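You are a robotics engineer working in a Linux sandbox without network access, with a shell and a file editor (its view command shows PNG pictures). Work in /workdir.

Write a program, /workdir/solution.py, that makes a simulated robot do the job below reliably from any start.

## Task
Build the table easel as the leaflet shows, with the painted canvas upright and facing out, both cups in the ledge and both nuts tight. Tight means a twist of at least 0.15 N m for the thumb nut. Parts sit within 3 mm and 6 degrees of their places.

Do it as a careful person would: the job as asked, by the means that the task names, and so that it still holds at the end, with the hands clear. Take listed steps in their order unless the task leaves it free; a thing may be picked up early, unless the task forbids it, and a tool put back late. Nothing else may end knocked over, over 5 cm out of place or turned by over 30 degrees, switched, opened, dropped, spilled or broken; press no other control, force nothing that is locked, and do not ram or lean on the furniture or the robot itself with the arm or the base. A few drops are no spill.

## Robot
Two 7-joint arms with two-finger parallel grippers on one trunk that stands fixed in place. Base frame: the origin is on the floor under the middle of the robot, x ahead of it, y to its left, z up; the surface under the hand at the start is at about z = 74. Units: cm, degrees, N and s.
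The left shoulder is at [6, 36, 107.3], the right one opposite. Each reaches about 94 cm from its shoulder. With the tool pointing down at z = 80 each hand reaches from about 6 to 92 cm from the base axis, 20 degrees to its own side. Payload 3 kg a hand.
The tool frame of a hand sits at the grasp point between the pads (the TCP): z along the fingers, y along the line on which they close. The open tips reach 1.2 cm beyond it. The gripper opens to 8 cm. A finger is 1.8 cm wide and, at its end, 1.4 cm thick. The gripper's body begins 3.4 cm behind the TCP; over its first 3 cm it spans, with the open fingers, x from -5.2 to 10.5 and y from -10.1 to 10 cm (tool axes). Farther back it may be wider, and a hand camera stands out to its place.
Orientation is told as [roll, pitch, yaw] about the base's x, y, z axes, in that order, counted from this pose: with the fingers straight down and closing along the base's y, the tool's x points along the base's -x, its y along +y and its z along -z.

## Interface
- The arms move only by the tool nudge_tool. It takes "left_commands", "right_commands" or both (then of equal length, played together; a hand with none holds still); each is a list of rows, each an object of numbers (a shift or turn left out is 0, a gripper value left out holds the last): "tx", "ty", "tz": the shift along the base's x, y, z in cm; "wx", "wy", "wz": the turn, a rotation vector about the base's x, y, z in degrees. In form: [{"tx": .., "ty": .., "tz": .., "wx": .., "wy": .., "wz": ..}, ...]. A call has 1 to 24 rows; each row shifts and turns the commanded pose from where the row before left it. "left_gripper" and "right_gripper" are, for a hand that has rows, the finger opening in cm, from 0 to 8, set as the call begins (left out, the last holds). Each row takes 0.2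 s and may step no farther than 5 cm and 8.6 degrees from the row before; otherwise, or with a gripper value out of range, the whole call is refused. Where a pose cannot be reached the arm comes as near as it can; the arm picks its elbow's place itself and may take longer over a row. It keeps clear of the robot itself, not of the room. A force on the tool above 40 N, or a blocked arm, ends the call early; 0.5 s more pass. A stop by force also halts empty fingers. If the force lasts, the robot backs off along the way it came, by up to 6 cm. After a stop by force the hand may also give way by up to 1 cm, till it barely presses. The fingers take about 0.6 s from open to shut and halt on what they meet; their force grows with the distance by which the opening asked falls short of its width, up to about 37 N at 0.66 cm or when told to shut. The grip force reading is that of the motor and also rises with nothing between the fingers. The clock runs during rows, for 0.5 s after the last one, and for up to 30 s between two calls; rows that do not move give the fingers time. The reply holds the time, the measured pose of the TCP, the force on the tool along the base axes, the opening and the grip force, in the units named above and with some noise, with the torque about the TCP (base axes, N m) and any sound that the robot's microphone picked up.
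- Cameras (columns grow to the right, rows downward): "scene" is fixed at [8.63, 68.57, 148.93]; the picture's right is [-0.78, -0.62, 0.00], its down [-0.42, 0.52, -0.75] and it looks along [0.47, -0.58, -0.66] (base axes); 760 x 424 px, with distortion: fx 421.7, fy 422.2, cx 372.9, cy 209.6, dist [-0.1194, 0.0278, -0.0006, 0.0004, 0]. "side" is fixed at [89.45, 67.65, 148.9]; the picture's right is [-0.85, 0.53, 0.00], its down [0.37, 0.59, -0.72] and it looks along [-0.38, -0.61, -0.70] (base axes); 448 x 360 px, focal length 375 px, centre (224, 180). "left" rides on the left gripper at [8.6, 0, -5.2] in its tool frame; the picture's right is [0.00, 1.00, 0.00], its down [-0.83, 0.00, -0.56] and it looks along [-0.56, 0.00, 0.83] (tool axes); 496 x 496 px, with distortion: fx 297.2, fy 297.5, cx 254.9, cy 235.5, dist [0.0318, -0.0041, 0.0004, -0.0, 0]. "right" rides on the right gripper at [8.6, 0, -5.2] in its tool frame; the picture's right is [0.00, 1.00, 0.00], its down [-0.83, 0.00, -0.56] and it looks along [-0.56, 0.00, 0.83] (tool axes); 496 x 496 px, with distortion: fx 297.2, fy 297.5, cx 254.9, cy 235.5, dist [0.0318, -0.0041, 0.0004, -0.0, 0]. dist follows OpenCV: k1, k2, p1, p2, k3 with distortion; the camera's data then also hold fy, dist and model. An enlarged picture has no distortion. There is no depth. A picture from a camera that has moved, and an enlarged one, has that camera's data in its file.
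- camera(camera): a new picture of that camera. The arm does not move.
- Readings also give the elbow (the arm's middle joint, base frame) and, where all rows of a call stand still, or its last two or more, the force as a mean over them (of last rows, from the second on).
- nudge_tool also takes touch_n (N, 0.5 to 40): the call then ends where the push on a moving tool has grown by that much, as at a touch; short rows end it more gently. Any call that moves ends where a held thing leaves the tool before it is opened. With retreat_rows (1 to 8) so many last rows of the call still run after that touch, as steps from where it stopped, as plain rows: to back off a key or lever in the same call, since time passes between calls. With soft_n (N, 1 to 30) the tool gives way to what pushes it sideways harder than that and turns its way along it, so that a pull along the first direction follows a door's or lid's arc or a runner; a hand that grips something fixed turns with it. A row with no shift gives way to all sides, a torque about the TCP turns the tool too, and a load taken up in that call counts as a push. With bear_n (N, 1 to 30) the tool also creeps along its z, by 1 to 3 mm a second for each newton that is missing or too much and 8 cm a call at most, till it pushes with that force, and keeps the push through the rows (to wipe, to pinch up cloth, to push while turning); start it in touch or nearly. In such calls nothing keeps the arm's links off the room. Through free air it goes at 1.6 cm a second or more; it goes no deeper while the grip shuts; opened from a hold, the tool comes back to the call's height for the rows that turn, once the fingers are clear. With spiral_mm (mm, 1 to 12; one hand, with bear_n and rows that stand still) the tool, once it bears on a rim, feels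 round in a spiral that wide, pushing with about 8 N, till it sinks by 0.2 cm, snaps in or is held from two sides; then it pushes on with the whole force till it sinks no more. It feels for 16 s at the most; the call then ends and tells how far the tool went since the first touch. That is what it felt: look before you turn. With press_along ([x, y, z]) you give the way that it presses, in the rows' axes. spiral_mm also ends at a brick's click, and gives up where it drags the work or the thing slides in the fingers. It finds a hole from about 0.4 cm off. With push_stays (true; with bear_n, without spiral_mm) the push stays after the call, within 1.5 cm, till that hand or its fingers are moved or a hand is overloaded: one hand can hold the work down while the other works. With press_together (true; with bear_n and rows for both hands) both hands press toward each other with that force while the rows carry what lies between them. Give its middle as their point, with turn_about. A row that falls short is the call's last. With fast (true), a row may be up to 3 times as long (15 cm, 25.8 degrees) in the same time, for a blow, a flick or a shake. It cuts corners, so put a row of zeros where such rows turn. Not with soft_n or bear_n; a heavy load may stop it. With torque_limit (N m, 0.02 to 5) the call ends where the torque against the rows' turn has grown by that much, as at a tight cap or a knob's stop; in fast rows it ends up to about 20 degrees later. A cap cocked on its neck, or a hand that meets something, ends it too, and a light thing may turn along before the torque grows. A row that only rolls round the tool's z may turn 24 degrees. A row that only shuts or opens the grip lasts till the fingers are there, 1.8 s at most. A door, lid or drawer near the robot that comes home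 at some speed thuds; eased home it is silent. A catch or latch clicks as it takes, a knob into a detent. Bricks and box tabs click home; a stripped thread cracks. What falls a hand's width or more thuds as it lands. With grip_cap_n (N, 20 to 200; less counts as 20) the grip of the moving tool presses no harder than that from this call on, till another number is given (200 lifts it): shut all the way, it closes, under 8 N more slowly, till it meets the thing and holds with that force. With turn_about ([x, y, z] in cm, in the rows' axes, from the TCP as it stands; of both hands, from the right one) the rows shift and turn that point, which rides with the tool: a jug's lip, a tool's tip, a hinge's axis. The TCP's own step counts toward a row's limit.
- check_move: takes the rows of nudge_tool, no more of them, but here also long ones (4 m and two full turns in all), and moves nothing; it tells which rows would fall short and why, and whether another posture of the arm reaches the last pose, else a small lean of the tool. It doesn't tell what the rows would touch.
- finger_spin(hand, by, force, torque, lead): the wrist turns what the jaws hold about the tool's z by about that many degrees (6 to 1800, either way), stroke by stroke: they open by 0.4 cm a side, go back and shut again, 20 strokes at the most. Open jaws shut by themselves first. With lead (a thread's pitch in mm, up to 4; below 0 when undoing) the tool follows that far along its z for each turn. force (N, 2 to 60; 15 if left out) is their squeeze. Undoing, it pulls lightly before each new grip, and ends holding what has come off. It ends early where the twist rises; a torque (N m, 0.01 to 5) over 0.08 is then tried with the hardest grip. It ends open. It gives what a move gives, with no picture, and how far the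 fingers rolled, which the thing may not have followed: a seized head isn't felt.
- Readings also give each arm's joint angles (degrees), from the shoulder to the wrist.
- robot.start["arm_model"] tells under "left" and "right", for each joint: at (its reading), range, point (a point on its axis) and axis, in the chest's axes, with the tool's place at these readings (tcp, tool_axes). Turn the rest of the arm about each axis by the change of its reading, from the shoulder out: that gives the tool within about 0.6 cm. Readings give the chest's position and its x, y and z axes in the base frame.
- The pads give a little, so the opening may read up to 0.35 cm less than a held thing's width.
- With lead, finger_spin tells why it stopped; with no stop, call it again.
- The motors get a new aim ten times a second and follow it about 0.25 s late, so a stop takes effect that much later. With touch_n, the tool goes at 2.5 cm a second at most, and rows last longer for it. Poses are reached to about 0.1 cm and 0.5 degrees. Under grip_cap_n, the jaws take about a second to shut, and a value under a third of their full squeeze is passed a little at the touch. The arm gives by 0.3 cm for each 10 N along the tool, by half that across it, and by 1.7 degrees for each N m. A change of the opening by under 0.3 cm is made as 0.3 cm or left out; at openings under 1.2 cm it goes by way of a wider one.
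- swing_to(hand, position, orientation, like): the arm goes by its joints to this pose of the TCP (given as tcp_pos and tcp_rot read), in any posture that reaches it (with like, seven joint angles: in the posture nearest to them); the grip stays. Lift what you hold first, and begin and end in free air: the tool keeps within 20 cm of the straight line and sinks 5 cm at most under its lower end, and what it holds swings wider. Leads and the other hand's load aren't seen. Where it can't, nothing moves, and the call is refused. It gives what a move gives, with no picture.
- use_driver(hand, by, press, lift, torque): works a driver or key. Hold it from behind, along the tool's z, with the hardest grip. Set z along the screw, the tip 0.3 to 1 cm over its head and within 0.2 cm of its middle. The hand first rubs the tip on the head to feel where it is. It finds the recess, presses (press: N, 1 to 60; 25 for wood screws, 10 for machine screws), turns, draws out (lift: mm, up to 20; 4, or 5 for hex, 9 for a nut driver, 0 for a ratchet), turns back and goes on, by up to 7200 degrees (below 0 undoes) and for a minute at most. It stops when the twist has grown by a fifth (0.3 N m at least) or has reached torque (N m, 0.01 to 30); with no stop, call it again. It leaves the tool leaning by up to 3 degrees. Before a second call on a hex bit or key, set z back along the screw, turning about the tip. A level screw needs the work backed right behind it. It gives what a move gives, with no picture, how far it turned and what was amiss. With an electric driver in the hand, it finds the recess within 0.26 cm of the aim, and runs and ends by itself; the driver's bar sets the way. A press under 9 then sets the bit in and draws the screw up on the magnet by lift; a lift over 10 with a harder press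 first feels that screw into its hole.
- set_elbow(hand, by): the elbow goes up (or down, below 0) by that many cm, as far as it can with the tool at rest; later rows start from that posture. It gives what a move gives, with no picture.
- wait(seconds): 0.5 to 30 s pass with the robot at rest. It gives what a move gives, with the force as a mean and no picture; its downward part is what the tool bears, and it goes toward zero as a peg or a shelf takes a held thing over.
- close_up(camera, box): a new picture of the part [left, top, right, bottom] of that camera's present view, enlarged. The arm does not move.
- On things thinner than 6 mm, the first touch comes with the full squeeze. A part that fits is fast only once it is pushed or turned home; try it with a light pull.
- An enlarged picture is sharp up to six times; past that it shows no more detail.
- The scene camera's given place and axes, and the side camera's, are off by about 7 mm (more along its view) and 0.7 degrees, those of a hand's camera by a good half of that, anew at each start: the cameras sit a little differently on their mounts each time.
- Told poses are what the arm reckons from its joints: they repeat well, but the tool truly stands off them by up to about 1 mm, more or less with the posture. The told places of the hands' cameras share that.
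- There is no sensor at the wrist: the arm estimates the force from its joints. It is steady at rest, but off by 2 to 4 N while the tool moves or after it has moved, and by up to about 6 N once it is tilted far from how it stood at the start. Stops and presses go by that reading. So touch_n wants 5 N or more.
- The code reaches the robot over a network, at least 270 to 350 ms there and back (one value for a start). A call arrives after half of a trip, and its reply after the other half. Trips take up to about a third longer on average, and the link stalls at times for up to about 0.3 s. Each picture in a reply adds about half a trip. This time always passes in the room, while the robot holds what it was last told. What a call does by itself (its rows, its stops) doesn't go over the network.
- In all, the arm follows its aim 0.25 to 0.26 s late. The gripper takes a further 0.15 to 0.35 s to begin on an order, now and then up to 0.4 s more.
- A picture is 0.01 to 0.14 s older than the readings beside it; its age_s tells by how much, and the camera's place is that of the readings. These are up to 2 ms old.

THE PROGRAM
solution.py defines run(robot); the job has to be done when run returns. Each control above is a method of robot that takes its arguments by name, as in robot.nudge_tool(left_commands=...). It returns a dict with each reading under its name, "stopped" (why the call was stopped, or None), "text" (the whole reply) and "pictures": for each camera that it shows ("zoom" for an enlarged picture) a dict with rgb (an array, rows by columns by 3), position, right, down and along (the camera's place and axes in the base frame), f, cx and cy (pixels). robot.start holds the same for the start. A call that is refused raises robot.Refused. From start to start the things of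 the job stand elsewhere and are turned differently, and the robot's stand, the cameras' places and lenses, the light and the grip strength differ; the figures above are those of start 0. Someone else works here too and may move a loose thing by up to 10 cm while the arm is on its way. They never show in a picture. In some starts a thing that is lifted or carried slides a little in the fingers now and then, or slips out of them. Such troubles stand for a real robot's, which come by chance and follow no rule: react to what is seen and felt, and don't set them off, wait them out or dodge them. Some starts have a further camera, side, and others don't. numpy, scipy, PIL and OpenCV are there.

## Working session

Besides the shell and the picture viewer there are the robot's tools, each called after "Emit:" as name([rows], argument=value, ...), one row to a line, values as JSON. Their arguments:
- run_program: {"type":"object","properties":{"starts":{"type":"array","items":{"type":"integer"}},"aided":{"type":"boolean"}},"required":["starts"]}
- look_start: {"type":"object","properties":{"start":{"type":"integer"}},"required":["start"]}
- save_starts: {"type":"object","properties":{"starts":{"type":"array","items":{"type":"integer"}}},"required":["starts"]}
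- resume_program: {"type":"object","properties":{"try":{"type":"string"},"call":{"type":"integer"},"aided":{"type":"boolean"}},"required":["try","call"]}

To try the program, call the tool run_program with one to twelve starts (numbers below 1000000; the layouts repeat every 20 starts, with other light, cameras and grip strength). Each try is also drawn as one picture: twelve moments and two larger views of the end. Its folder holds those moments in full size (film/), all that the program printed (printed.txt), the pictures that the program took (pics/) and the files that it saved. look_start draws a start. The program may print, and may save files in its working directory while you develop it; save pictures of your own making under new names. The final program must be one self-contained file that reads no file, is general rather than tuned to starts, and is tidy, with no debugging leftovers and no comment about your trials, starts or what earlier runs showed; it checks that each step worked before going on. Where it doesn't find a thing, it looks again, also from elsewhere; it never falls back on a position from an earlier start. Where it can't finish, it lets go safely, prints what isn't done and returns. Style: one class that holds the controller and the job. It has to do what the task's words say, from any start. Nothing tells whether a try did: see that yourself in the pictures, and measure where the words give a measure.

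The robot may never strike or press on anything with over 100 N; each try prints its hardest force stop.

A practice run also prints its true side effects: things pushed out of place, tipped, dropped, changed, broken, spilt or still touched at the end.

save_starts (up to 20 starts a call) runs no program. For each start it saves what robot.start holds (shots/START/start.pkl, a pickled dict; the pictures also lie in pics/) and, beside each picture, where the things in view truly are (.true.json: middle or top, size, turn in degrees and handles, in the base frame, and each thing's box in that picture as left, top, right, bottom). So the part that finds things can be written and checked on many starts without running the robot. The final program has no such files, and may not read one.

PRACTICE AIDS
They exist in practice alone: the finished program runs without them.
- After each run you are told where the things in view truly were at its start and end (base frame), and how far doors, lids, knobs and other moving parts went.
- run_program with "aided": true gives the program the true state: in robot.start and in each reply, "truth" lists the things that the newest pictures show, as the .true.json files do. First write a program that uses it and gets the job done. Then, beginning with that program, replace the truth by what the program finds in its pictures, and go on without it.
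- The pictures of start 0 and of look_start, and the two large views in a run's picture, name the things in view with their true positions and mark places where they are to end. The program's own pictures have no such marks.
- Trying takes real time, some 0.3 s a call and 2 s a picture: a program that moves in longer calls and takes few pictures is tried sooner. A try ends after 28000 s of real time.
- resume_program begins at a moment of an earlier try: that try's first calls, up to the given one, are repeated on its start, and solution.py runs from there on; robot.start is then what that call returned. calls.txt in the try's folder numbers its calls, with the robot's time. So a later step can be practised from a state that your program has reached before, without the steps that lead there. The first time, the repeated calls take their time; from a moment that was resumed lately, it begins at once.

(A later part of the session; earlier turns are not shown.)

```bash
cd /workdir && cat src/a_model.py src/b_motion.py
```

```text
"""Builds the table easel with two arms, guided by the hand cameras and by touch.

Lengths are in cm, angles in degrees, forces in N. A pose is a 4 x 4 matrix. The easel's axes
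are x across, y to the back and z up, and each part has these axes once it is in its place.
"""
import contextlib
import itertools
from types import SimpleNamespace as Record

import cv2
import numpy as np
from scipy import ndimage
from scipy.spatial import ConvexHull
from scipy.spatial.transform import Rotation

X, Y, Z = np.eye(3)
HANDS = ("left", "right")
OTHER = {"left": "right", "right": "left"}
SIDE = {"left": 1, "right": -1}
TOOL_DOWN = np.diag([-1.0, 1.0, -1.0, 1.0])
TABLE_TOP = 74.0
TABLE_COLOUR = np.array([105, 119, 100])
BOARD_THICKNESS = 0.9
BACK_OFF = 8.0
NUT_TORQUE = 0.23
CELL = 0.35
GRID_SIZE = (260, 420)
CELLS = np.dstack([*np.indices(GRID_SIZE), np.zeros(GRID_SIZE)]) * CELL + (12, -62, 0)
SURVEY_SPOTS = {"left": [(42, 46, 121), (62, 38, 121), (42, 14, 121)],
                "right": [(42, -20, 121), (62, -26, 121), (57, -3, 120)]}
SURVEY_SHIFTS = [(0, 0, 0), (5, 6, 0), (-6, -7, 0), (0, 0, 0), (9, -4, 0), (-4, 8, 0)]


# ---------------------------------------------------------------- poses

def pose(shift=(0, 0, 0), turn=(0, 0, 0)):
    """The pose with this origin and this rotation vector."""
    matrix = np.eye(4)
    matrix[:3, :3] = cv2.Rodrigues(np.radians(np.array(turn, float)))[0]
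    matrix[:3, 3] = shift
    return matrix


def inverse(frame):
    return np.linalg.inv(frame)


def apply(frame, points):
    return np.asarray(points, float) @ frame[:3, :3].T + frame[:3, 3]


def length(vector):
    return np.linalg.norm(vector, axis=-1)


def unit(vector):
    vector = np.asarray(vector, float)
    return vector / np.maximum(length(vector), 1e-9)[..., None]


def shifted(frame, shift):
    return pose(shift) @ frame


def placed_at(frame, origin):
    return shifted(frame, origin - frame[:3, 3])


def difference(start, end):
    """The shift and the rotation vector that lead from one pose to another."""
    turn = Rotation.from_matrix(end[:3, :3] @ start[:3, :3].T).as_rotvec(degrees=True)
    return end[:3, 3] - start[:3, 3], turn


def between(start, end, share):
    shift, turn = difference(start, end)
    return placed_at(pose(turn=turn * share) @ start, start[:3, 3] + shift * share)


def swing(start, end):
    """The smallest rotation vector that turns one direction into another."""
    axis = np.cross(start, end)
    return unit(axis) * np.degrees(np.arctan2(length(axis), np.dot(start, end)))


def frame_of(origin, z_axis, x_towards):
    z_axis = unit(z_axis)
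    y_axis = unit(np.cross(z_axis, x_towards))
    matrix = np.eye(4)
    matrix[:3] = np.column_stack([np.cross(y_axis, z_axis), y_axis, z_axis, origin])
    return matrix


def heading(frame):
    return np.degrees(np.arctan2(frame[1, 0], frame[0, 0]))


# ---------------------------------------------------------------- shapes

def solid(corners):
    """A convex body: its corners, its planes and its edges with their two face normals."""
    corners = np.unique(np.round(corners, 5), axis=0)
    hull = ConvexHull(corners)
    edges = []
    for face, neighbours in enumerate(hull.neighbors):
        for k, other in enumerate(neighbours):
            normals = hull.equations[[face, other], :3]
            if other > face and normals[0] @ normals[1] < 0.9999:
                edges.append((*corners[np.delete(hull.simplices[face], k)], *normals))
    return Record(corners=corners, planes=np.unique(hull.equations.round(4), axis=0),
                  edges=edges, faces=corners[hull.simplices])


def rectangle(x, y, width, depth):
    return np.array([x, y]) + np.array([[-1, -1], [1, -1], [1, 1], [-1, 1]]) * [width, depth] / 2


def circle(x, y, radius, sides=24):
    angles = np.arange(sides) * 2 * np.pi / sides
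    return np.column_stack([x + radius * np.cos(angles), y + radius * np.sin(angles)])


def prism(outline, bottom, top, bevels=(0, 0), frame=np.eye(4)):
    """A solid over an outline, with its lower and upper end bevelled."""
    middle, half = outline.mean(0), np.ptp(outline, axis=0) / 2
    levels = [(bottom, bevels[0]), (bottom + bevels[0], 0), (top - bevels[1], 0), (top, bevels[1])]
    return solid(apply(frame, [[*(middle + (point - middle) * (1 - inset / half)), z]
                               for z, inset in levels for point in outline]))


def rim(outline, z, facing=1):
    """The edges round a hole in a level face."""
    points = np.column_stack([outline, np.full(len(outline), z)])
    return [(a, b, facing * Z, facing * Z) for a, b in zip(points, np.roll(points, 1, axis=0))]


def depth_in(planes, points):
    """How far points lie outside a convex body; below zero inside."""
    return (points @ planes[:, :3].T + planes[:, 3]).max(axis=1)


def distance_to(planes, points):
    """How far points lie from a convex body, also where an edge or a corner is nearest."""
    nearest = points
    for _ in range(3):
        depths = nearest @ planes[:, :3].T + planes[:, 3]
        nearest = nearest - planes[depths.argmax(1), :3] * depths.max(1).clip(0)[:, None]
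    return length(nearest - points)


def surface_points(solids, spacing=0.7):
    points = []
    for a, b, c in np.concatenate([body.faces for body in solids]):
        steps = int(max(length(b - a), length(c - a), length(c - b)) / spacing) + 1
        u, v = np.mgrid[:steps + 1, :steps + 1].reshape(2, -1) / steps
        points.append((a + np.outer(u, b - a) + np.outer(v, c - a))[u + v <= 1.001])
    points = np.concatenate(points)
    keep = np.unique(np.round(points / spacing), axis=0, return_index=True)[1]
    return np.concatenate([points[keep]] + [body.corners for body in solids])


def shape(solids, rims=(), plain=(), colour=None, peeks=((6, 0), (2, 0)), **more):
    """A part's model: points on the edges that a camera can find, and its bulk.

    Plain solids add to the bulk but give no edges.
    """
    bodies = list(solids) + list(plain)
    edges = [(body, edge) for body in solids for edge in body.edges] + [(None, e) for e in rims]
    rows = []
    for number, (owner, (a, b, first, second)) in enumerate(edges):
        count = int(np.ceil(length(b - a) / min(0.6, 0.2 + 0.03 * length(b - a))))
        points = a + np.outer((np.arange(count) + 0.5) / count, b - a)
        for body in bodies:
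            if owner is not None and body is not owner:
                points = points[depth_in(body.planes, points) > 0.07]
        rows += [[*p, *unit(b - a), *first, *second, number] for p in points]
    rows = np.array(rows)
    corners = np.concatenate([body.corners for body in bodies])
    normals = rows[:, 6:12].reshape(-1, 2, 3)
    bend = (normals[:, 0] * normals[:, 1]).sum(1)
    return Record(solids=bodies, points=rows[:, :3], along=rows[:, 3:6], normals=normals,
                  edge=rows[:, 12].astype(int), sharp=(bend < 0.8) | (bend > 0.9999),
                  corners=corners, middle=(corners.min(0) + corners.max(0)) / 2,
                  size=length(np.ptp(corners, axis=0)), colour=colour, peeks=peeks, **more)


def joined(parts):
    """One model of several wooden parts, each given as its model and its pose."""
    def turned(name):
        return np.concatenate([getattr(model, name) @ frame[:3, :3].T for model, frame in parts])

    return Record(
        solids=[solid(apply(frame, body.corners)) for model, frame in parts for body in model.solids],
        points=np.concatenate([apply(frame, model.points) for model, frame in parts]),
        edge=np.concatenate([model.edge + 1000 * n for n, (model, _) in enumerate(parts)]),
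        sharp=np.concatenate([model.sharp for model, _ in parts]),
        along=turned("along"), normals=turned("normals"), middle=parts[0][0].middle, colour="warm")


def gripper_solids(opening):
    """The hand in its tool frame; the first two solids are the finger tips."""
    solids = [prism(rectangle(0, s * (opening / 2 + 0.7), 1.8, 1.4), -0.95, 1.2) for s in (-1, 1)]
    for s in (-1, 1):
        solids.append(solid([[x, s * (opening / 2 + y), z] for x in (-0.95, 0.95) for y, z in
                             [(0.7, -0.9), (1.4, -0.9), (2.6, -2.4), (2.6, -3.4), (1.2, -3.4)]]))
    return solids + HAND_BODY


HAND_BODY = [
    prism(rectangle(0, 0, 3.9, 20.6), -11.2, -3.4),
    prism(rectangle(-4.05, 0, 2.4, 3.4), -8.2, -4.45),
    prism(rectangle(0, 0.7, 4.6, 19.6), -15.3, -11.2),
    prism(circle(0, 0, 4.7, 10), -25.0, -11.0),
    prism(rectangle(0, 0, 1.1, 1.1), 0, 5.8, frame=pose((2.8, 0, -9.7), (0, 69, 0))),
    prism(rectangle(0, 0, 2.8, 2.9), -1.2, 1.2, frame=pose((9.0, 0, -6.75), (0, -34, 0))),
]


def grasp(point, approach, camera_side, tilt, width, dislike=0):
    """A hold on a part: the tool's pose in the part's frame, and the width between the pads.

    A tilt above zero raises the camera away from the part, one below zero lowers it.
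    """
    frame = frame_of(point, approach, camera_side) @ pose(turn=(0, tilt, 0))
    return Record(frame=frame, width=width, play=1.6, dislike=dislike)


def part_shapes():
    """The parts as the leaflet names them.

    rests: the part's axes that can point up when it lies loose; turns: turns about z that
    leave it the same; grasps: holds that can put it in its place; lifts: further holds that
    only get it off the table; lead: how far it goes in; peeks: how far back and to the front
    of its seat the hand holds it to see past it.
    """
    both = (-1, 1)
    quarters = [pose(turn=(0, 0, angle))[:3, :3] for angle in (0, 90, 180, 270)]
    twelfths = [pose(turn=(0, 0, angle))[:3, :3] for angle in range(0, 360, 30)]
    holes = [(0, 1.28, 1.28), (-3.1, 0.88, 2.68), (3.1, 0.88, 2.68), (-7.7, 1.08, 1.08)]
    brace_side = np.array([[-2.2, 0], [2.1, 0], [2.1, 4], [-0.4, 4], [-2.2, 1]])
    return {
        "base": shape(
            [prism(rectangle(6 * s, 0, 3, 19), 0, 2.6) for s in both],
            [e for s in both for y, w, d in holes for e in rim(rectangle(6 * s, y, w, d), 2.6)],
            [prism(rectangle(0, 0, 9, 3.2), 0, 2.2), prism(rectangle(0, 7.8, 9, 2.4), 0, 2.2)],
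            "warm", count=1, rests=[Z], turns=[0], lead=0, lifts=[],
            grasps=[grasp((0, 0, 1.5), -Z, s * X, 0, 3.2) for s in both]
            + [grasp((6 * r, y, 1.5), -Z, s * Y, 0, 3, 0.2) for r in both for s in both
               for y in (-3, 3.4)]),
        "stretcher": shape(
            [prism(rectangle(0, 0, 15, 1.8), 0, 1.6, (0.05, 0.05))]
            + [prism(rectangle(6 * s, 0, 1, 1), -1, 0, (0.12, 0)) for s in both],
            colour="warm", count=1, rests=[Y, Z, -Z], turns=[0, 180], lead=1.0,
            peeks=((5, 4), (1.5, 3.2)),
            grasps=[grasp((0, 0, 1.2), -Z, s * X, 0, 1.8) for s in both],
            lifts=[grasp((3.8 * s, 0.75 * up, 0.8), -up * Y, -s * X, tilt, 1.6)
                   for tilt in (35, 25) for s in both for up in both]
            + [grasp((x, 0.75 * up, 0.8), -up * Y, s * X, 0, 1.6)
               for x in (-3, 0, 3) for s in both for up in both]
            + [grasp((3.8 * s, 0, 0.05), Z, -s * X, 25, 1.8) for s in both]),
        "upright": shape(
            [prism(rectangle(0, 0, 1.8, 1.8), 0, 19.8, (0.05, 0.2)),
             prism(rectangle(0, 0, 1.2, 1.2), -1.6, 0, (0.14, 0))],
            plain=[prism(circle(0, 0, 0.12, 4), 19.8, 22.6)],
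            colour="warm", count=2, rests=[Y], turns=[0, 90, 180, 270], lead=1.6,
            lifts=[grasp((0, 0.75, z), -Y, s * Z, tilt, 1.8, abs(z - 10) / 10 + abs(tilt) / 60)
                   for z in (5, 10, 15) for s in both for tilt in (0, 28, -20)],
            grasps=[grasp(q @ (0, 0.75, 8), q @ -Y, -Z, tilt, 1.8)
                    for tilt in (30, 20) for q in quarters]),
        "brace": shape(
            [solid([[0.7 * s, y, z] for s in both for y, z in brace_side]),
             prism(rectangle(0, 0, 0.8, 2.6), -1, 0, (0.12, 0))],
            colour="warm", count=4, rests=[X, -X, -Y, -Z], turns=[0], lead=1.0,
            grasps=[grasp((0, -0.25, 2.8), -Z, -Y, -34, 1.4)],
            lifts=[grasp((0.8 * s, -0.05, 0.6), -s * X, side * Z, tilt, 4.3)
                   for side, tilt in ((-1, -12), (-1, -3), (1, 0)) for s in both]
            + [grasp((0.8 * s, 0.45, 1.5), -s * X, r * Y, 0, 5, 0.5) for s in both for r in both]
            + [grasp((0, 0, 1.6), Y, Z, 0, 1.4), grasp((0, 0.8, 0.8), Z, Y, 0, 1.4)]),
        "ledge": shape(
            [prism(rectangle(0, 0, 27, 5.6), 0, 1.8)],
            rim(rectangle(0, -1.15, 15.2, 1.7), 1.8)
            + [e for s in both for e in rim(circle(11 * s, 0, 1.6), 1.8)
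               + rim(rectangle(6 * s, 1, 1.92, 1.92), 1.8)
               + rim(rectangle(6 * s, 1, 1.92, 1.92), 0, -1)],
            colour="warm", count=1, rests=[Z], turns=[0], lead=18.5,
            lifts=[grasp((x, 0, 1.6), -Z, s * X, 0, 5.6, abs(x) / 10)
                   for x in (-8, -4, 0, 4, 8) for s in both],
            grasps=[grasp((10.6 * s, 0, 1.7), -Z, s * X, -25, 5.6) for s in both]),
        "canvas": shape(
            [prism(rectangle(0, 0, 15, 1.6), 0, 15)],
            colour="white", count=1, rests=[Z], turns=[0], lead=0.6, lifts=[],
            peeks=((6, 3.6), (2, 1.8)),
            grasps=[grasp((1.5 * s, 0, 13.9), -Z, s * X, 0, 1.6) for s in both]),
        "rail": shape(
            [prism(rectangle(0, 0, 17, 5), 0, 1.8)],
            [e for s in both for z, facing in ((1.8, 1), (0, -1))
             for e in rim(circle(6 * s, 1.2, 0.42, 16), z, facing)],
            colour="warm", count=1, rests=[Z], turns=[0], lead=3.0, lifts=[],
            peeks=((5, 8), (1, 5)),
            grasps=[grasp((x, 0, 1.5), -Z, s * X, 0, 5, abs(x) / 5)
                    for x in (-4, -2, 0, 2, 4) for s in both]),
        "nut": shape(
            [prism(circle(0, 0, 1.23), 0, 1.2, (0.08, 0.08))], rim(circle(0, 0, 0.335, 12), 1.2),
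            colour="warm", count=2, rests=[Z], turns=range(0, 360, 30), lead=1.2,
            lifts=[grasp(offset * q @ X + 1.65 * Z, -Z, q @ X, tilt, 2.45, 0.8)
                   for tilt, offset in ((22, 0.3), (44, -0.2), (-22, -0.3)) for q in twelfths],
            grasps=[grasp((0, 0, 1.45), -Z, q @ X, 0, 2.45) for q in twelfths]),
        "cup": shape(
            [prism(circle(0, 0, 1.5), 0, 3.4, (0.1, 0))], rim(circle(0, 0, 1.4), 3.4),
            count=2, rests=[Z, X, -Z], turns=range(0, 360, 30), lead=1.0,
            lifts=[grasp(1.7 * Z + 0.7 * s * Z, -s * Z, q @ X, 0, 3) for q in twelfths for s in both]
            + [grasp(0.15 * q @ X + 0.8 * Z, Z, q @ X, -45, 3, 0.5) for q in twelfths]
            + [grasp(1.7 * Z, -X, s * Z, 0, 3) for s in both]
            + [grasp(0.8 * X + 1.7 * Z, -X, s * Y, 0, 3.4, 1) for s in both],
            grasps=[grasp(offset * q @ X + 2.8 * Z, -Z, q @ X, tilt, 3, dislike)
                    for tilt, offset, dislike in ((-30, 0, 0), (-48, 0.15, 1.5)) for q in twelfths]),
    }


SHAPES = part_shapes()
KINDS = ("canvas", "base", "ledge", "rail", "upright", "stretcher", "brace", "nut", "cup")
HANDED_OVER = ("stretcher", "upright", "brace")
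< truncated lines 323-339 >
... for yaw in (0, 180) for x in (6, -6)]
    + [("ledge", pose((0, -1, 6.6))), ("canvas", pose((0, -2.15, 7.8))),
       ("rail", pose((0, -1.2, 22.2)))]
    + [("nut", pose((x, 0, 24.0))) for x in (6, -6)]
    + [("cup", pose((x, -1, 7.4))) for x in (11, -11)])


def new_thing(kind, place, carrier=None, model=None, parts=()):
    """A thing's place counts from its carrier: the room (None), a hand or "base".

    parts: the known things that it stands for or belongs to, and that so can't hide it.
    """
    return Record(kind=kind, shape=model or SHAPES[kind], place=place, carrier=carrier, seat=None,
                  parts=parts)


class EaselBuilder:
    """The controller and the job. A step that goes wrong raises RuntimeError and is tried again."""

    def __init__(self, robot):
        self.robot = robot
        self.readings = robot.start
        self.bias = {hand: np.eye(4) for hand in HANDS}
        self.arms = robot.start["arm_model"]
        self.chest = np.array(robot.start["chest position"])
        self.lens = {hand: robot.start["pictures"][hand] for hand in HANDS}
        self.mount = {hand: inverse(self.tool(hand)) @ self.told_camera(self.lens[hand])
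                      for hand in HANDS}
        self.mount_error = {hand: np.eye(4) for hand in HANDS}
        self.gains = {hand: self.white_balance(self.lens[hand]["rgb"]) for hand in HANDS}
        self.body_points = surface_points(HAND_BODY)
        self.finger_points = surface_points(gripper_solids(0)[1:4:2], 0.4)
        self.part_points = {kind: surface_points(SHAPES[kind].solids) for kind in SHAPES}
        self.random = np.random.default_rng(0)
        self.calibrated = set()
        self.holds_used = []
        self.holds_failed = []
        self.things = []
        self.base = None
        self.board = None
        self.table = None

    # ------------------------------------------------------------ what is where

    def tool(self, hand):
        frame = pose(self.readings[f"{hand}_tcp_pos"])
        angles = self.readings[f"{hand}_tcp_rot"]
        frame[:3, :3] = Rotation.from_euler("xyz", angles, degrees=True).as_matrix()
        return frame @ TOOL_DOWN @ self.bias[hand]

    def opening(self, hand):
        return self.readings[f"{hand}_opening"]

    def add_thing(self, kind, place, model=None):
        self.things.append(new_thing(kind, place, model=model))
        return self.things[-1]

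    def forget(self, thing):
        self.things = [other for other in self.things if other is not thing]

    def frame(self, carrier, view=None):
        """A carrier's pose, now or when the view was taken."""
        if carrier in HANDS:
            return view.frames[carrier] if view else self.tool(carrier)
        return self.base.place if carrier == "base" else np.eye(4)

    def where(self, thing):
        return self.frame(thing.carrier) @ thing.place

    def hand_to(self, carrier, thing):
        thing.place = inverse(self.frame(carrier)) @ self.where(thing)
        thing.carrier = carrier

    def held(self, hand):
        return next((thing for thing in self.things if thing.carrier == hand), None)

    def loose(self, kind):
        return [thing for thing in self.things if thing.kind == kind and thing.carrier is None]

    def surface_under(self, point):
        local = np.abs(apply(inverse(self.board.place), point))
        return self.board.place[2, 3] + BOARD_THICKNESS * (local[0] < 41 and local[1] < 15)

    # ------------------------------------------------------------ reach and clearance

    def arm_pose(self, hand, joints):
        """The tool's pose and each joint's point and axis at these joint angles."""
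        arm = self.arms[hand]
        frame, points, axes = pose(self.chest), [], []
        for point, axis, angle in zip(arm["point"], arm["axis"], joints - arm["at"]):
            points.append(apply(frame, point))
            axes.append(frame[:3, :3] @ axis)
            turn = pose(turn=np.multiply(axis, angle))
            turn[:3, 3] = point - turn[:3, :3] @ point
            frame = frame @ turn
        tool = frame_of(arm["tcp"], arm["tool_axes"][2], arm["tool_axes"][0])
        return frame @ tool, np.array(points), np.array(axes)

    def lean_and_yaw(self, hand, tool):
        """Splits the tool's turn into a lean and a yaw within the last joint's range."""
        lean = swing(-Z, tool[:3, 2])
        yaw = heading(pose(turn=-lean) @ tool @ TOOL_DOWN)
        out = tool[:3, 3] - 20 * tool[:3, 2] - self.arms[hand]["point"][0]
        bearing = np.degrees(np.arctan2(out[1], out[0]))
        middle = bearing + SIDE[hand] * np.mean(self.arms[hand]["range"][6])
        return lean, middle + (yaw - middle + 180) % 360 - 180, bearing

    def posture(self, hand, tool):
        """Joint angles with the elbow up that reach this pose, or None."""
        low, high = np.transpose(self.arms[hand]["range"]) + np.array([[6], [-6]])
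        low[3] += 28
        lean, yaw, bearing = self.lean_and_yaw(hand, tool)
        easy = np.array([-SIDE[hand] * bearing, 15, 0, 110, 0, 55, SIDE[hand] * (yaw - bearing)])
        if not low[6] - 12 < easy[6] < high[6] + 12:
            return None
        joints, last_miss = np.clip(easy, low, high), np.inf
        for step in range(45):
            aim = pose(turn=-lean * max(0, 1 - step / 8)) @ tool
            now, points, axes = self.arm_pose(hand, joints)
            shift, turn = difference(now, placed_at(aim, tool[:3, 3]))
            if step > 10 and length(shift) < 0.1 and length(turn) < 0.3:
                return joints
            if step % 4 == 0:
                if step > 12 and length(shift) > max(1, 0.9 * last_miss):
                    break
                last_miss = length(shift)
            jacobian = np.vstack([np.radians(np.cross(axes, now[:3, 3] - points)).T, axes.T / 2])
            solver = jacobian.T @ np.linalg.inv(jacobian @ jacobian.T + 0.002 * np.eye(6))
            comfort = (np.clip(joints, low + 15, high - 15) - joints) * 0.5 + (easy - joints) * 0.03
            comfort *= step < 25
            change = solver @ (np.r_[shift, turn / 2] - jacobian @ comfort) + comfort
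            joints = np.clip(joints + change / max(1, np.abs(change).max() / 15), low, high)
        return None

    def strain(self, hand, tools, bodies=()):
        """A cost for how awkward these poses are for the arm; infinite out of reach."""
        low, high = np.transpose(self.arms[hand]["range"])
        worst = 0
        for tool in tools:
            joints = self.posture(hand, tool)
            if joints is None:
                return np.inf
            play = np.minimum(joints - low, high - joints) - [0, 0, 0, 30, 0, 0, 0]
            _, points, axes = self.arm_pose(hand, joints)
            forearm = np.concatenate([np.linspace(points[3], points[5], 12), points[6:],
                                      points[5] + np.outer([-3, 3], axes[5])])
            room = self.clearance(forearm, bodies, enough=9, measure=distance_to)
            if room < 5.5:
                return np.inf
            worst = max(worst, (np.clip(1 - play / 35, 0, 1) ** 2).sum() + abs(joints[2]) / 100
                        + (9 - room) ** 2 / 8)
        return worst

    def hand_points(self, opening):
        finger = self.finger_points + opening / 2 * Y
        return np.concatenate([self.body_points, finger, finger * [1, -1, 1]])

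    @staticmethod
    def bodies(solids, frame, owner=None):
        """Solids set at a pose, each with a sphere round it."""
        result = []
        for body in solids:
            corners = apply(frame, body.corners)
            middle = corners.mean(0)
            result.append(Record(planes=body.planes @ inverse(frame), corners=corners, owner=owner,
                                 middle=middle, radius=length(corners - middle).max()))
        return result

    def obstacles(self, without=(), hands=()):
        """The things in the room, and these hands."""
        bodies = [body for thing in self.things if not any(thing is t for t in without)
                  for body in self.bodies(thing.shape.solids, self.where(thing), thing)]
        for hand in hands:
            bodies += self.bodies(gripper_solids(self.opening(hand)), self.tool(hand), hand)
        return bodies

    @staticmethod
    def clearance(points, bodies, floor=TABLE_TOP, enough=3.0, measure=depth_in):
        """How far these points stay from the table and from these bodies."""
        least = min(enough, points[:, 2].min() - floor)
        low, high = points.min(0) - enough, points.max(0) + enough
        for body in bodies:
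            if (body.corners.max(0) > low).all() and (body.corners.min(0) < high).all():
                near = points[length(points - body.middle) < body.radius + enough]
                if len(near):
                    least = min(least, measure(body.planes, near).min())
        return least

    # ------------------------------------------------------------ moving

    def act(self, control, **arguments):
        """Calls a control of the robot; returns why it stopped, if it did."""
        try:
            reply = getattr(self.robot, control)(**arguments)
        except self.robot.Refused as refusal:
            raise RuntimeError(f"{control} was refused: {refusal}") from refusal
        self.readings = {**self.readings, **reply}
        return reply["stopped"]

    def rows(self, hand, path, step=np.inf, turn_step=np.inf):
        """The shifts and turns that take the tool through these poses."""
        rows, last = [], self.tool(hand)
        for goal in path:
            shift, turn = difference(last, goal)
            count = int(max(length(shift) / step, length(turn) / turn_step)) + 1
            values = (np.r_[shift, turn] / count).tolist()
            rows += [dict(zip(("tx", "ty", "tz", "wx", "wy", "wz"), values))] * count
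            last = goal
        return rows

    def follow(self, hand, path, step=3.5, grip=None, rest=2, **options):
        """Takes the tool through these poses; returns why it stopped, if it did."""
        rows = self.rows(hand, path, step, 7) + [{"tz": 0.0}] * rest
        if grip is not None:
            options[f"{hand}_gripper"] = float(min(grip, 8))
        for first in range(0, len(rows), 24):
            stopped = self.act("nudge_tool", **{f"{hand}_commands": rows[first:first + 24]},
                               **options)
            if stopped:
                return stopped
        return None

    def can_follow(self, hand, path):
        rows = self.rows(hand, path[::-(len(path) // 24 + 1)][::-1])
        return "would fall short" not in self.robot.check_move(**{f"{hand}_commands": rows})["text"]

    def settle(self, hand, goal):
        """Takes out the small error that a move leaves."""
        for _ in range(3):
            shift, turn = difference(self.tool(hand), goal)
            if length(shift) < 0.035 and length(turn) < 0.2:
                break
            self.follow(hand, [goal], step=1)

    def route(self, hand, start, goal, height):
        """Poses that rise to a height, cross over while turning, and come down on the goal."""
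        (lean0, yaw0, bearing), (lean1, yaw1, _) = (self.lean_and_yaw(hand, t) for t in (start, goal))
        wound = bearing + SIDE[hand] * self.readings[f"{hand}_joint angles"][6]
        yaw0 += 360 * round((wound - yaw0) / 360)
        first, last = (np.maximum(t[:3, 3], [-np.inf, -np.inf, height]) for t in (start, goal))
        count = int(max(length(last - first) / 3.3,
                        (abs(yaw1 - yaw0) + length(lean1 - lean0)) / 6.8)) + 1
        across = [pose(first + (last - first) * s, lean0 + (lean1 - lean0) * s)
                  @ pose(turn=(yaw0 + (yaw1 - yaw0) * s) * Z) @ TOOL_DOWN
                  for s in np.linspace(0, 1, count + 1)]
        return self.line(start, across[0]) + across[1:] + self.line(across[-1], goal)

    @staticmethod
    def line(start, goal):
        count = int((length(goal[:3, 3] - start[:3, 3]) + 3.1) / 3.2)
        return [between(start, goal, (k + 1) / count) for k in range(count)]

    def clear_routes(self, hand, goal, opening):
        """Routes that touch nothing known, the low and roomy ones first."""
        start, load, points = self.tool(hand), self.held(hand), self.hand_points(opening)
        if load:
            points = np.concatenate([points, apply(load.place, self.part_points[load.kind])])
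        bodies = self.obstacles([load], [OTHER[hand]])
        ends = [(tool, self.clearance(apply(tool, points), bodies) - 0.15) for tool in (start, goal)]

        def is_clear(tool, tight):
            needed = 2.5
            for end, room in ends:
                shift, turn = difference(end, tool)
                away = length(shift[:2] if tight else shift) + length(turn) / 10
                needed = min(needed, min(room, 0.2 if tight else room) + 0.1 * away)
            return self.clearance(apply(tool, points), bodies) >= needed

        steps = [7 * X, -7 * X, 7 * Y, -7 * Y, 15 * SIDE[hand] * Y]
        detours = ([(start, goal)] * 2 + [(shifted(start, step), goal) for step in steps]
                   + [(start, shifted(goal, step)) for step in steps])
        for number, (first, last) in enumerate(detours):
            paths = (self.line(start, first) + self.route(hand, first, last, height) + self.line(last, goal)
                     for height in [0, *np.arange(min(start[2, 3], goal[2, 3]) + 4, 135, 4)])
            yield from itertools.islice(
                (path for path in paths if all(is_clear(tool, number > 0) for tool in path)), 3)

    def travel(self, hand, goal, grip=None):
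        """Goes to a pose by the first clear route that the arm can follow."""
        routes = self.clear_routes(hand, goal, max(self.opening(hand), min(grip or 0, 8)))
        path = next((path for path in routes if self.can_follow(hand, path)), None)
        if not path:
            raise RuntimeError(f"the {hand} hand has no clear route")
        stopped = self.follow(hand, path, grip=grip)
        shift, turn = difference(self.tool(hand), goal)
        if stopped or length(shift) > 1 or length(turn) > 4:
            raise RuntimeError(f"the {hand} hand did not arrive ({stopped or 'out of reach'})")

    def park(self, hand):
        """Puts a hand out of the other one's way, with its elbow up."""
        position, yaw = (58, 58 * SIDE[hand], 112), 20 * SIDE[hand]
        goal = pose(position, yaw * Z) @ TOOL_DOWN
        joints = self.posture(hand, goal)
        try:
            if length(self.tool(hand)[:3, 3] - position) > 3:
                self.travel(hand, goal)
        except RuntimeError:
            self.move(hand, shifted(self.tool(hand), max(0, 110 - self.tool(hand)[2, 3]) * Z))
        if np.abs(joints - self.readings[f"{hand}_joint angles"]).max() > 20:
            self.act("swing_to", hand=hand, position=list(position), orientation=[0, 0, yaw],
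                     like=joints.tolist())
```

```bash
cd /workdir && sed -n 318,343p src/a_model.py && cat src/c_vision.py
```

```text
SHAPES = part_shapes()
KINDS = ("canvas", "base", "ledge", "rail", "upright", "stretcher", "brace", "nut", "cup")
HANDED_OVER = ("stretcher", "upright", "brace")
SHAPES["board"] = shape([prism(rectangle(0, 0, 82, 30), 0, BOARD_THICKNESS)], turns=[0, 180])
SHAPES["leaflet"] = shape([solid([[x, y, z] for x in (-21, 21) for y, z in
                                  [(0, 0), (13, 26.5), (19.3, 0)]])], turns=[0])
SHAPES["holder"] = shape([prism(rectangle(0, 0, 7, 3), 0, 1)])
SHAPES["stud"] = shape([prism(circle(0, 0, 0.3, 16), 21.4, 22.6, (0, 0.12))], colour="warm")
SHAPES["stud"].sharp[:] = False
HALF_TURN = pose(turn=180 * Z)
CUP_FLIP = pose(3.4 * Z, 180 * X)
WORK_SPACE = prism(rectangle(0, 0, 31, 25), -2, 10)
FOOTPRINT = prism(rectangle(0, 0, 14.6, 18.6), -2, 30)

# The leaflet's steps, each with its part's pose on the base.
STEPS = (
    [("stretcher", pose((0, -7.7, 2.6)))]
    + [("upright", pose((x, 0, 2.6))) for x in (6, -6)]
    + [("brace", pose((x, 0, 2.6), (0, 0, yaw)) @ pose((0, -3.1, 0)))
       for yaw in (0, 180) for x in (6, -6)]
    + [("ledge", pose((0, -1, 6.6))), ("canvas", pose((0, -2.15, 7.8))),
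       ("rail", pose((0, -1.2, 22.2)))]
    + [("nut", pose((x, 0, 24.0))) for x in (6, -6)]
    + [("cup", pose((x, -1, 7.4))) for x in (11, -11)])

    # ------------------------------------------------------------ pictures

    @staticmethod
    def told_camera(picture):
        return frame_of(picture["position"], picture["along"], picture["right"])

    @staticmethod
    def white_balance(rgb):
        """Gains that give the green table top the same colour in any light."""
        red, green, blue = np.moveaxis(rgb + 1.0, 2, 0)
        table = rgb[(green * green > 1.16 * red * blue) & (green > 1.03 * red)]
        return TABLE_COLOUR / np.median(table, axis=0) if len(table) > 2000 else np.ones(3)

    def camera(self, view):
        return view.told @ self.mount_error[view.hand]

    @staticmethod
    def project(lens, local):
        """Pixels of points that are given in the camera's frame."""
        return local[..., :2] / np.maximum(local[..., 2:], 0.5) * lens["f"] + [lens["cx"], lens["cy"]]

    def snap(self, hand, points=None, margin=1.0):
        """A picture from a hand's camera, enlarged to these points if any are given."""
        lens = self.lens[hand]
        size = np.array(lens["rgb"].shape[1::-1])
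        low, high = np.zeros(2), size
        if points is not None:
            camera = self.tool(hand) @ self.mount[hand] @ self.mount_error[hand]
            local = apply(inverse(camera), points)
            pixels = np.clip(self.project(lens, local), 0, size)
            side = np.ptp(pixels, axis=0).max() + 2 * margin * lens["f"] / np.median(length(local))
            side = np.clip(side, size.min() / 5, size.min())
            low = np.clip((pixels.min(0) + pixels.max(0) - side) / 2, 0, size - side)
            high = low + side
        box = [int(value) for value in (*low, *high)]
        view = self.view_of(hand, self.robot.close_up(camera=hand, box=box)["pictures"]["zoom"])
        self.bias[hand] = self.bias[hand] @ inverse(self.tool(hand)) @ view.frames[hand]
        return view

    def view_of(self, hand, picture):
        """A picture with its edges and colours, and what stood in view when it was taken."""
        rgb = cv2.GaussianBlur(np.float32(picture["rgb"] * self.gains[hand]), (0, 0), 0.9)
        red, green, blue = np.moveaxis(rgb + 1, 2, 0)
        channels = np.dstack([rgb.mean(2), 0.8 * (red - blue), 0.8 * (green - (red + blue) / 2)])
        told = self.told_camera(picture)
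        frames = {carrier: self.tool(carrier) for carrier in HANDS}
        frames[hand] = told @ inverse(self.mount[hand])
        view = Record(
            hand=hand, lens=picture, told=told, frames=frames, brightness=channels[..., 0],
            slopes=[cv2.Sobel(channels, -1, dx, 1 - dx, scale=1 / 8) for dx in (1, 0)],
            warmth=np.log(red / blue), greenness=np.log(green * green / (red * blue)) / 2,
            hands=self.bodies(gripper_solids(self.opening(hand))[:-1], frames[hand])
            + self.bodies(gripper_solids(self.opening(OTHER[hand])), frames[OTHER[hand]]))
        view.green = (view.greenness > 0.09) & (green > 1.04 * red)
        view.warm = (view.warmth > 0.32) & (red > 1.02 * green)
        return view

    def blockers(self, view, without=()):
        """What may hide something in this view."""
        bodies = list(view.hands)
        for thing in self.things:
            if not any(thing is other for other in (self.board, *without)):
                bodies += self.bodies(thing.shape.solids, self.frame(thing.carrier, view) @ thing.place)
        return bodies

    @staticmethod
    def hidden(points, eye, bodies, margin):
        """Which points have a body, grown by the margin, between them and the eye."""
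        result = np.zeros(len(points), bool)
        rays = eye - points
        for body in bodies:
            share = np.clip(((body.middle - points) * rays).sum(1) / (rays * rays).sum(1), 0, 1)
            near = length(points + rays * share[:, None] - body.middle) < body.radius + 0.5
            if near.any():
                rate = rays[near] @ body.planes[:, :3].T + 1e-9
                cross = (margin - points[near] @ body.planes[:, :3].T - body.planes[:, 3]) / rate
                result[near] |= (np.where(rate < 0, cross, 0).max(1).clip(0)
                                 < np.where(rate > 0, cross, 1).min(1).clip(None, 1))
        return result

    # ------------------------------------------------------------ fitting a model to pictures

    def edge_points(self, model, place, view, camera, blockers):
        """The model's edge points that show in a view, and how each moves across its edge."""
        eye = camera[:3, 3]
        facing = (model.normals * unit(apply(inverse(place), eye) - model.points)[:, None]).sum(2)
        outline = (facing.max(1) > 0) & (facing.min(1) <= 0)
        keep = np.flatnonzero(outline | (model.sharp & (facing.min(1) > 0) & (facing.max(1) > 0.15)))
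        points = apply(place, model.points[keep])
        local = apply(inverse(camera), points)
        pixels = self.project(view.lens, local)
        ahead = apply(inverse(camera) @ place, model.points[keep] + 0.01 * model.along[keep])
        along = (self.project(view.lens, ahead) - pixels) * local[:, 2:] / view.lens["f"] / 0.01
        seen = ((pixels > 4) & (pixels < np.array(view.warm.shape[::-1]) - 5)).all(1)
        seen &= (local[:, 2] > 2) & (length(along) > 0.25)
        seen &= ~self.hidden(points, eye, self.bodies(model.solids, place), -0.02)
        seen[seen] = ~self.hidden(points[seen], eye, blockers, 0.1)
        across, local = unit(along[seen])[:, ::-1] * [1, -1], local[seen]
        rate = np.column_stack([across, -(across * local[:, :2]).sum(1) / local[:, 2]])
        edge = model.edge[keep[seen]]
        return Record(points=points[seen], pixels=pixels[seen], across=across,
                      rate=rate * view.lens["f"] / local[:, 2:] @ camera[:3, :3].T,
                      scale=view.lens["f"] / local[:, 2], index=keep[seen],
                      weight=np.minimum(1, 4 / np.bincount(edge)[edge]) ** 0.5)

    @staticmethod
    def edge_profiles(view, marks, reach, colour):
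        """How strong an edge the picture has at each pixel step across the model's edges."""
        across = marks.across[:, None]
        along = across[..., ::-1] * [1, -1]
        spots = marks.pixels[:, None] + np.arange(-reach, reach + 1)[:, None] * across

        def sample(image, offset):
            return cv2.remap(image, (spots + offset).astype(np.float32), None, cv2.INTER_LINEAR)

        dx, dy = (sum(sample(s, k * along) for k in (-2, 0, 2)) / 3 for s in view.slopes)
        strength = length(dx * across[..., :1] + dy * across[..., 1:])
        strength -= 1.2 * length(dx * along[..., :1] + dy * along[..., 1:])
        if colour == "warm":
            warm = view.warm.astype(np.float32)
            strength *= np.maximum(sample(warm, 3 * across), sample(warm, -3 * across))
        return strength.clip(0)

    @staticmethod
    def motion_rates(marks, frame):
        """Pixels that each edge point moves per cm and per degree along a frame's axes."""
        spin = np.radians(np.cross(marks.points - frame[:3, 3], marks.rate))
        return np.hstack([marks.rate @ frame[:3, :3], spin @ frame[:3, :3]])

    def best_alignment(self, profiles, rates, weights, middle):
        """The change, in standard deviations, that puts most edge points on edges."""
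        reach = profiles.shape[1] // 2
        response = profiles / (profiles + 4)
        rows = np.arange(len(profiles))[:, None]
        mean, spread = np.zeros(len(middle)), np.eye(len(middle))
        for width in np.geomspace(max(reach / 8, 1.5), 1, 6):
            wide = ndimage.maximum_filter1d(response, 2 * int(width) + 1, axis=1)
            wide = (ndimage.gaussian_filter1d(wide, width, axis=1) + response / 3) * weights[:, None]
            trials = self.random.multivariate_normal(mean, spread, 700, method="cholesky")
            trials[0], trials[1] = mean, 0
            columns = np.clip(np.rint(rates @ trials.T).astype(int) + reach, 0, 2 * reach)
            scores = wide[rows, columns].sum(0) / weights.sum()
            best = trials[np.argsort(0.003 * ((trials - middle) ** 2).sum(1) - scores)[:25]]
            mean, spread = best[:8].mean(0), 1.3 * np.cov(best.T) + 0.04 * spread
        return best[0]

    @staticmethod
    def nearest_edges(profiles):
        """Offset and strength of the edge that lies nearest the middle of each profile."""
        steps = np.arange(1, profiles.shape[1] - 1) - profiles.shape[1] // 2
        before, here, after = profiles[:, :-2], profiles[:, 1:-1], profiles[:, 2:]
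        merit = np.where((here >= before) & (here > after), here, 0) * np.exp(-steps ** 2 / 8)
        pick = (np.arange(len(profiles)), merit.argmax(1))
        bend = np.minimum(before[pick] - 2 * here[pick] + after[pick], -1e-6)
        offset = steps[pick[1]] + np.clip((before[pick] - after[pick]) / bend / 2, -1, 1)
        return offset, here[pick] * (merit[pick] > 0)

    def fit(self, thing, views, slack, axes=np.eye(4), search=True, calibrate=False):
        """The thing's place that agrees best with the edges in the views.

        slack: how far off it may be, in cm and degrees along the axes. With calibrate, the
        camera's mount is fitted too. Each view but the last may wobble a little, as the arm's
        error changes with its posture. The result's support is the share of the edges found.
        """
        model = thing.shape
        pivot = axes if thing.carrier in HANDS else placed_at(axes, apply(thing.place, model.middle))
        blockers = [self.blockers(view, (thing, *thing.parts)) for view in views]
        slack = np.r_[slack, [0.4] * 6 * calibrate, [0] * 3, [0.05] * 3 * (len(views) - 1)]
        state, searches = np.zeros(len(slack)), 2 * search
        for step in range(searches + 5):
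            change = state * slack
            place = pivot @ pose(change[:3], change[3:6]) @ inverse(pivot) @ thing.place
            remount = pose(change[6:9], change[9:12]) if calibrate else np.eye(4)
            marks, rates = [], []
            for number, view in enumerate(views):
                wobble = slice(len(slack) - 3 * number - 3, len(slack) - 3 * number)
                camera = shifted(self.camera(view) @ remount, change[wobble])
                frame = self.frame(thing.carrier, view)
                marks.append(self.edge_points(model, frame @ place, view, camera, blockers[number]))
                rate = np.zeros((len(marks[-1].points), len(slack)))
                rate[:, :6] = self.motion_rates(marks[-1], frame @ pivot)
                if calibrate:
                    rate[:, 6:12] = -self.motion_rates(marks[-1], camera)
                rate[:, wobble] = -marks[-1].rate
                rates.append(rate * slack)
            rates = np.concatenate(rates)
            if len(rates) < 8:
                return Record(place=thing.place, support=0, supports=[0] * len(views), found=0,
                              expected=0)
            narrow = 0.3 ** step
            reach = int(np.clip(2.5 * narrow * np.median(length(rates)), 6, 90))
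            profiles = np.concatenate([
                self.edge_profiles(view, mark, reach if step < searches else 5, model.colour)
                for view, mark in zip(views, marks) if len(mark.points)])
            weights = np.concatenate([mark.weight for mark in marks])
            if step < searches:
                free = 12 if calibrate else 6
                state[:free] += narrow * self.best_alignment(
                    profiles, narrow * rates[:, :free], weights, -state[:free] / narrow * (step == 0))
                continue
            offsets, strengths = self.nearest_edges(profiles)
            tolerance = 0.6 + 0.008 * np.concatenate([mark.scale for mark in marks])
            trust = weights * strengths / (strengths + 5) / (0.6 * tolerance) ** 2
            update = np.zeros(len(state))
            for _ in range(4):
                misses = (offsets - rates @ update) / tolerance
                heavy = rates.T * (trust / (1 + misses ** 2) ** 1.5)
                normal = heavy @ rates + np.eye(len(state))
                update = np.linalg.solve(normal, heavy @ offsets - state)
            state += update
        found = weights * (np.abs(misses) < 1.3) * np.minimum(1, strengths / 2.5)
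        cuts = np.cumsum([len(mark.points) for mark in marks])[:-1]
        return Record(place=place, remount=remount, found=found.sum(), expected=weights.sum(), marks=marks,
                      support=found.sum() / weights.sum(),
                      doubt=np.sqrt(np.diag(np.linalg.inv(normal)))[:6] * slack[:6],
                      supports=[part.sum() / max(whole.sum(), 4) for part, whole in
                                zip(np.split(found, cuts), np.split(weights, cuts))])
```

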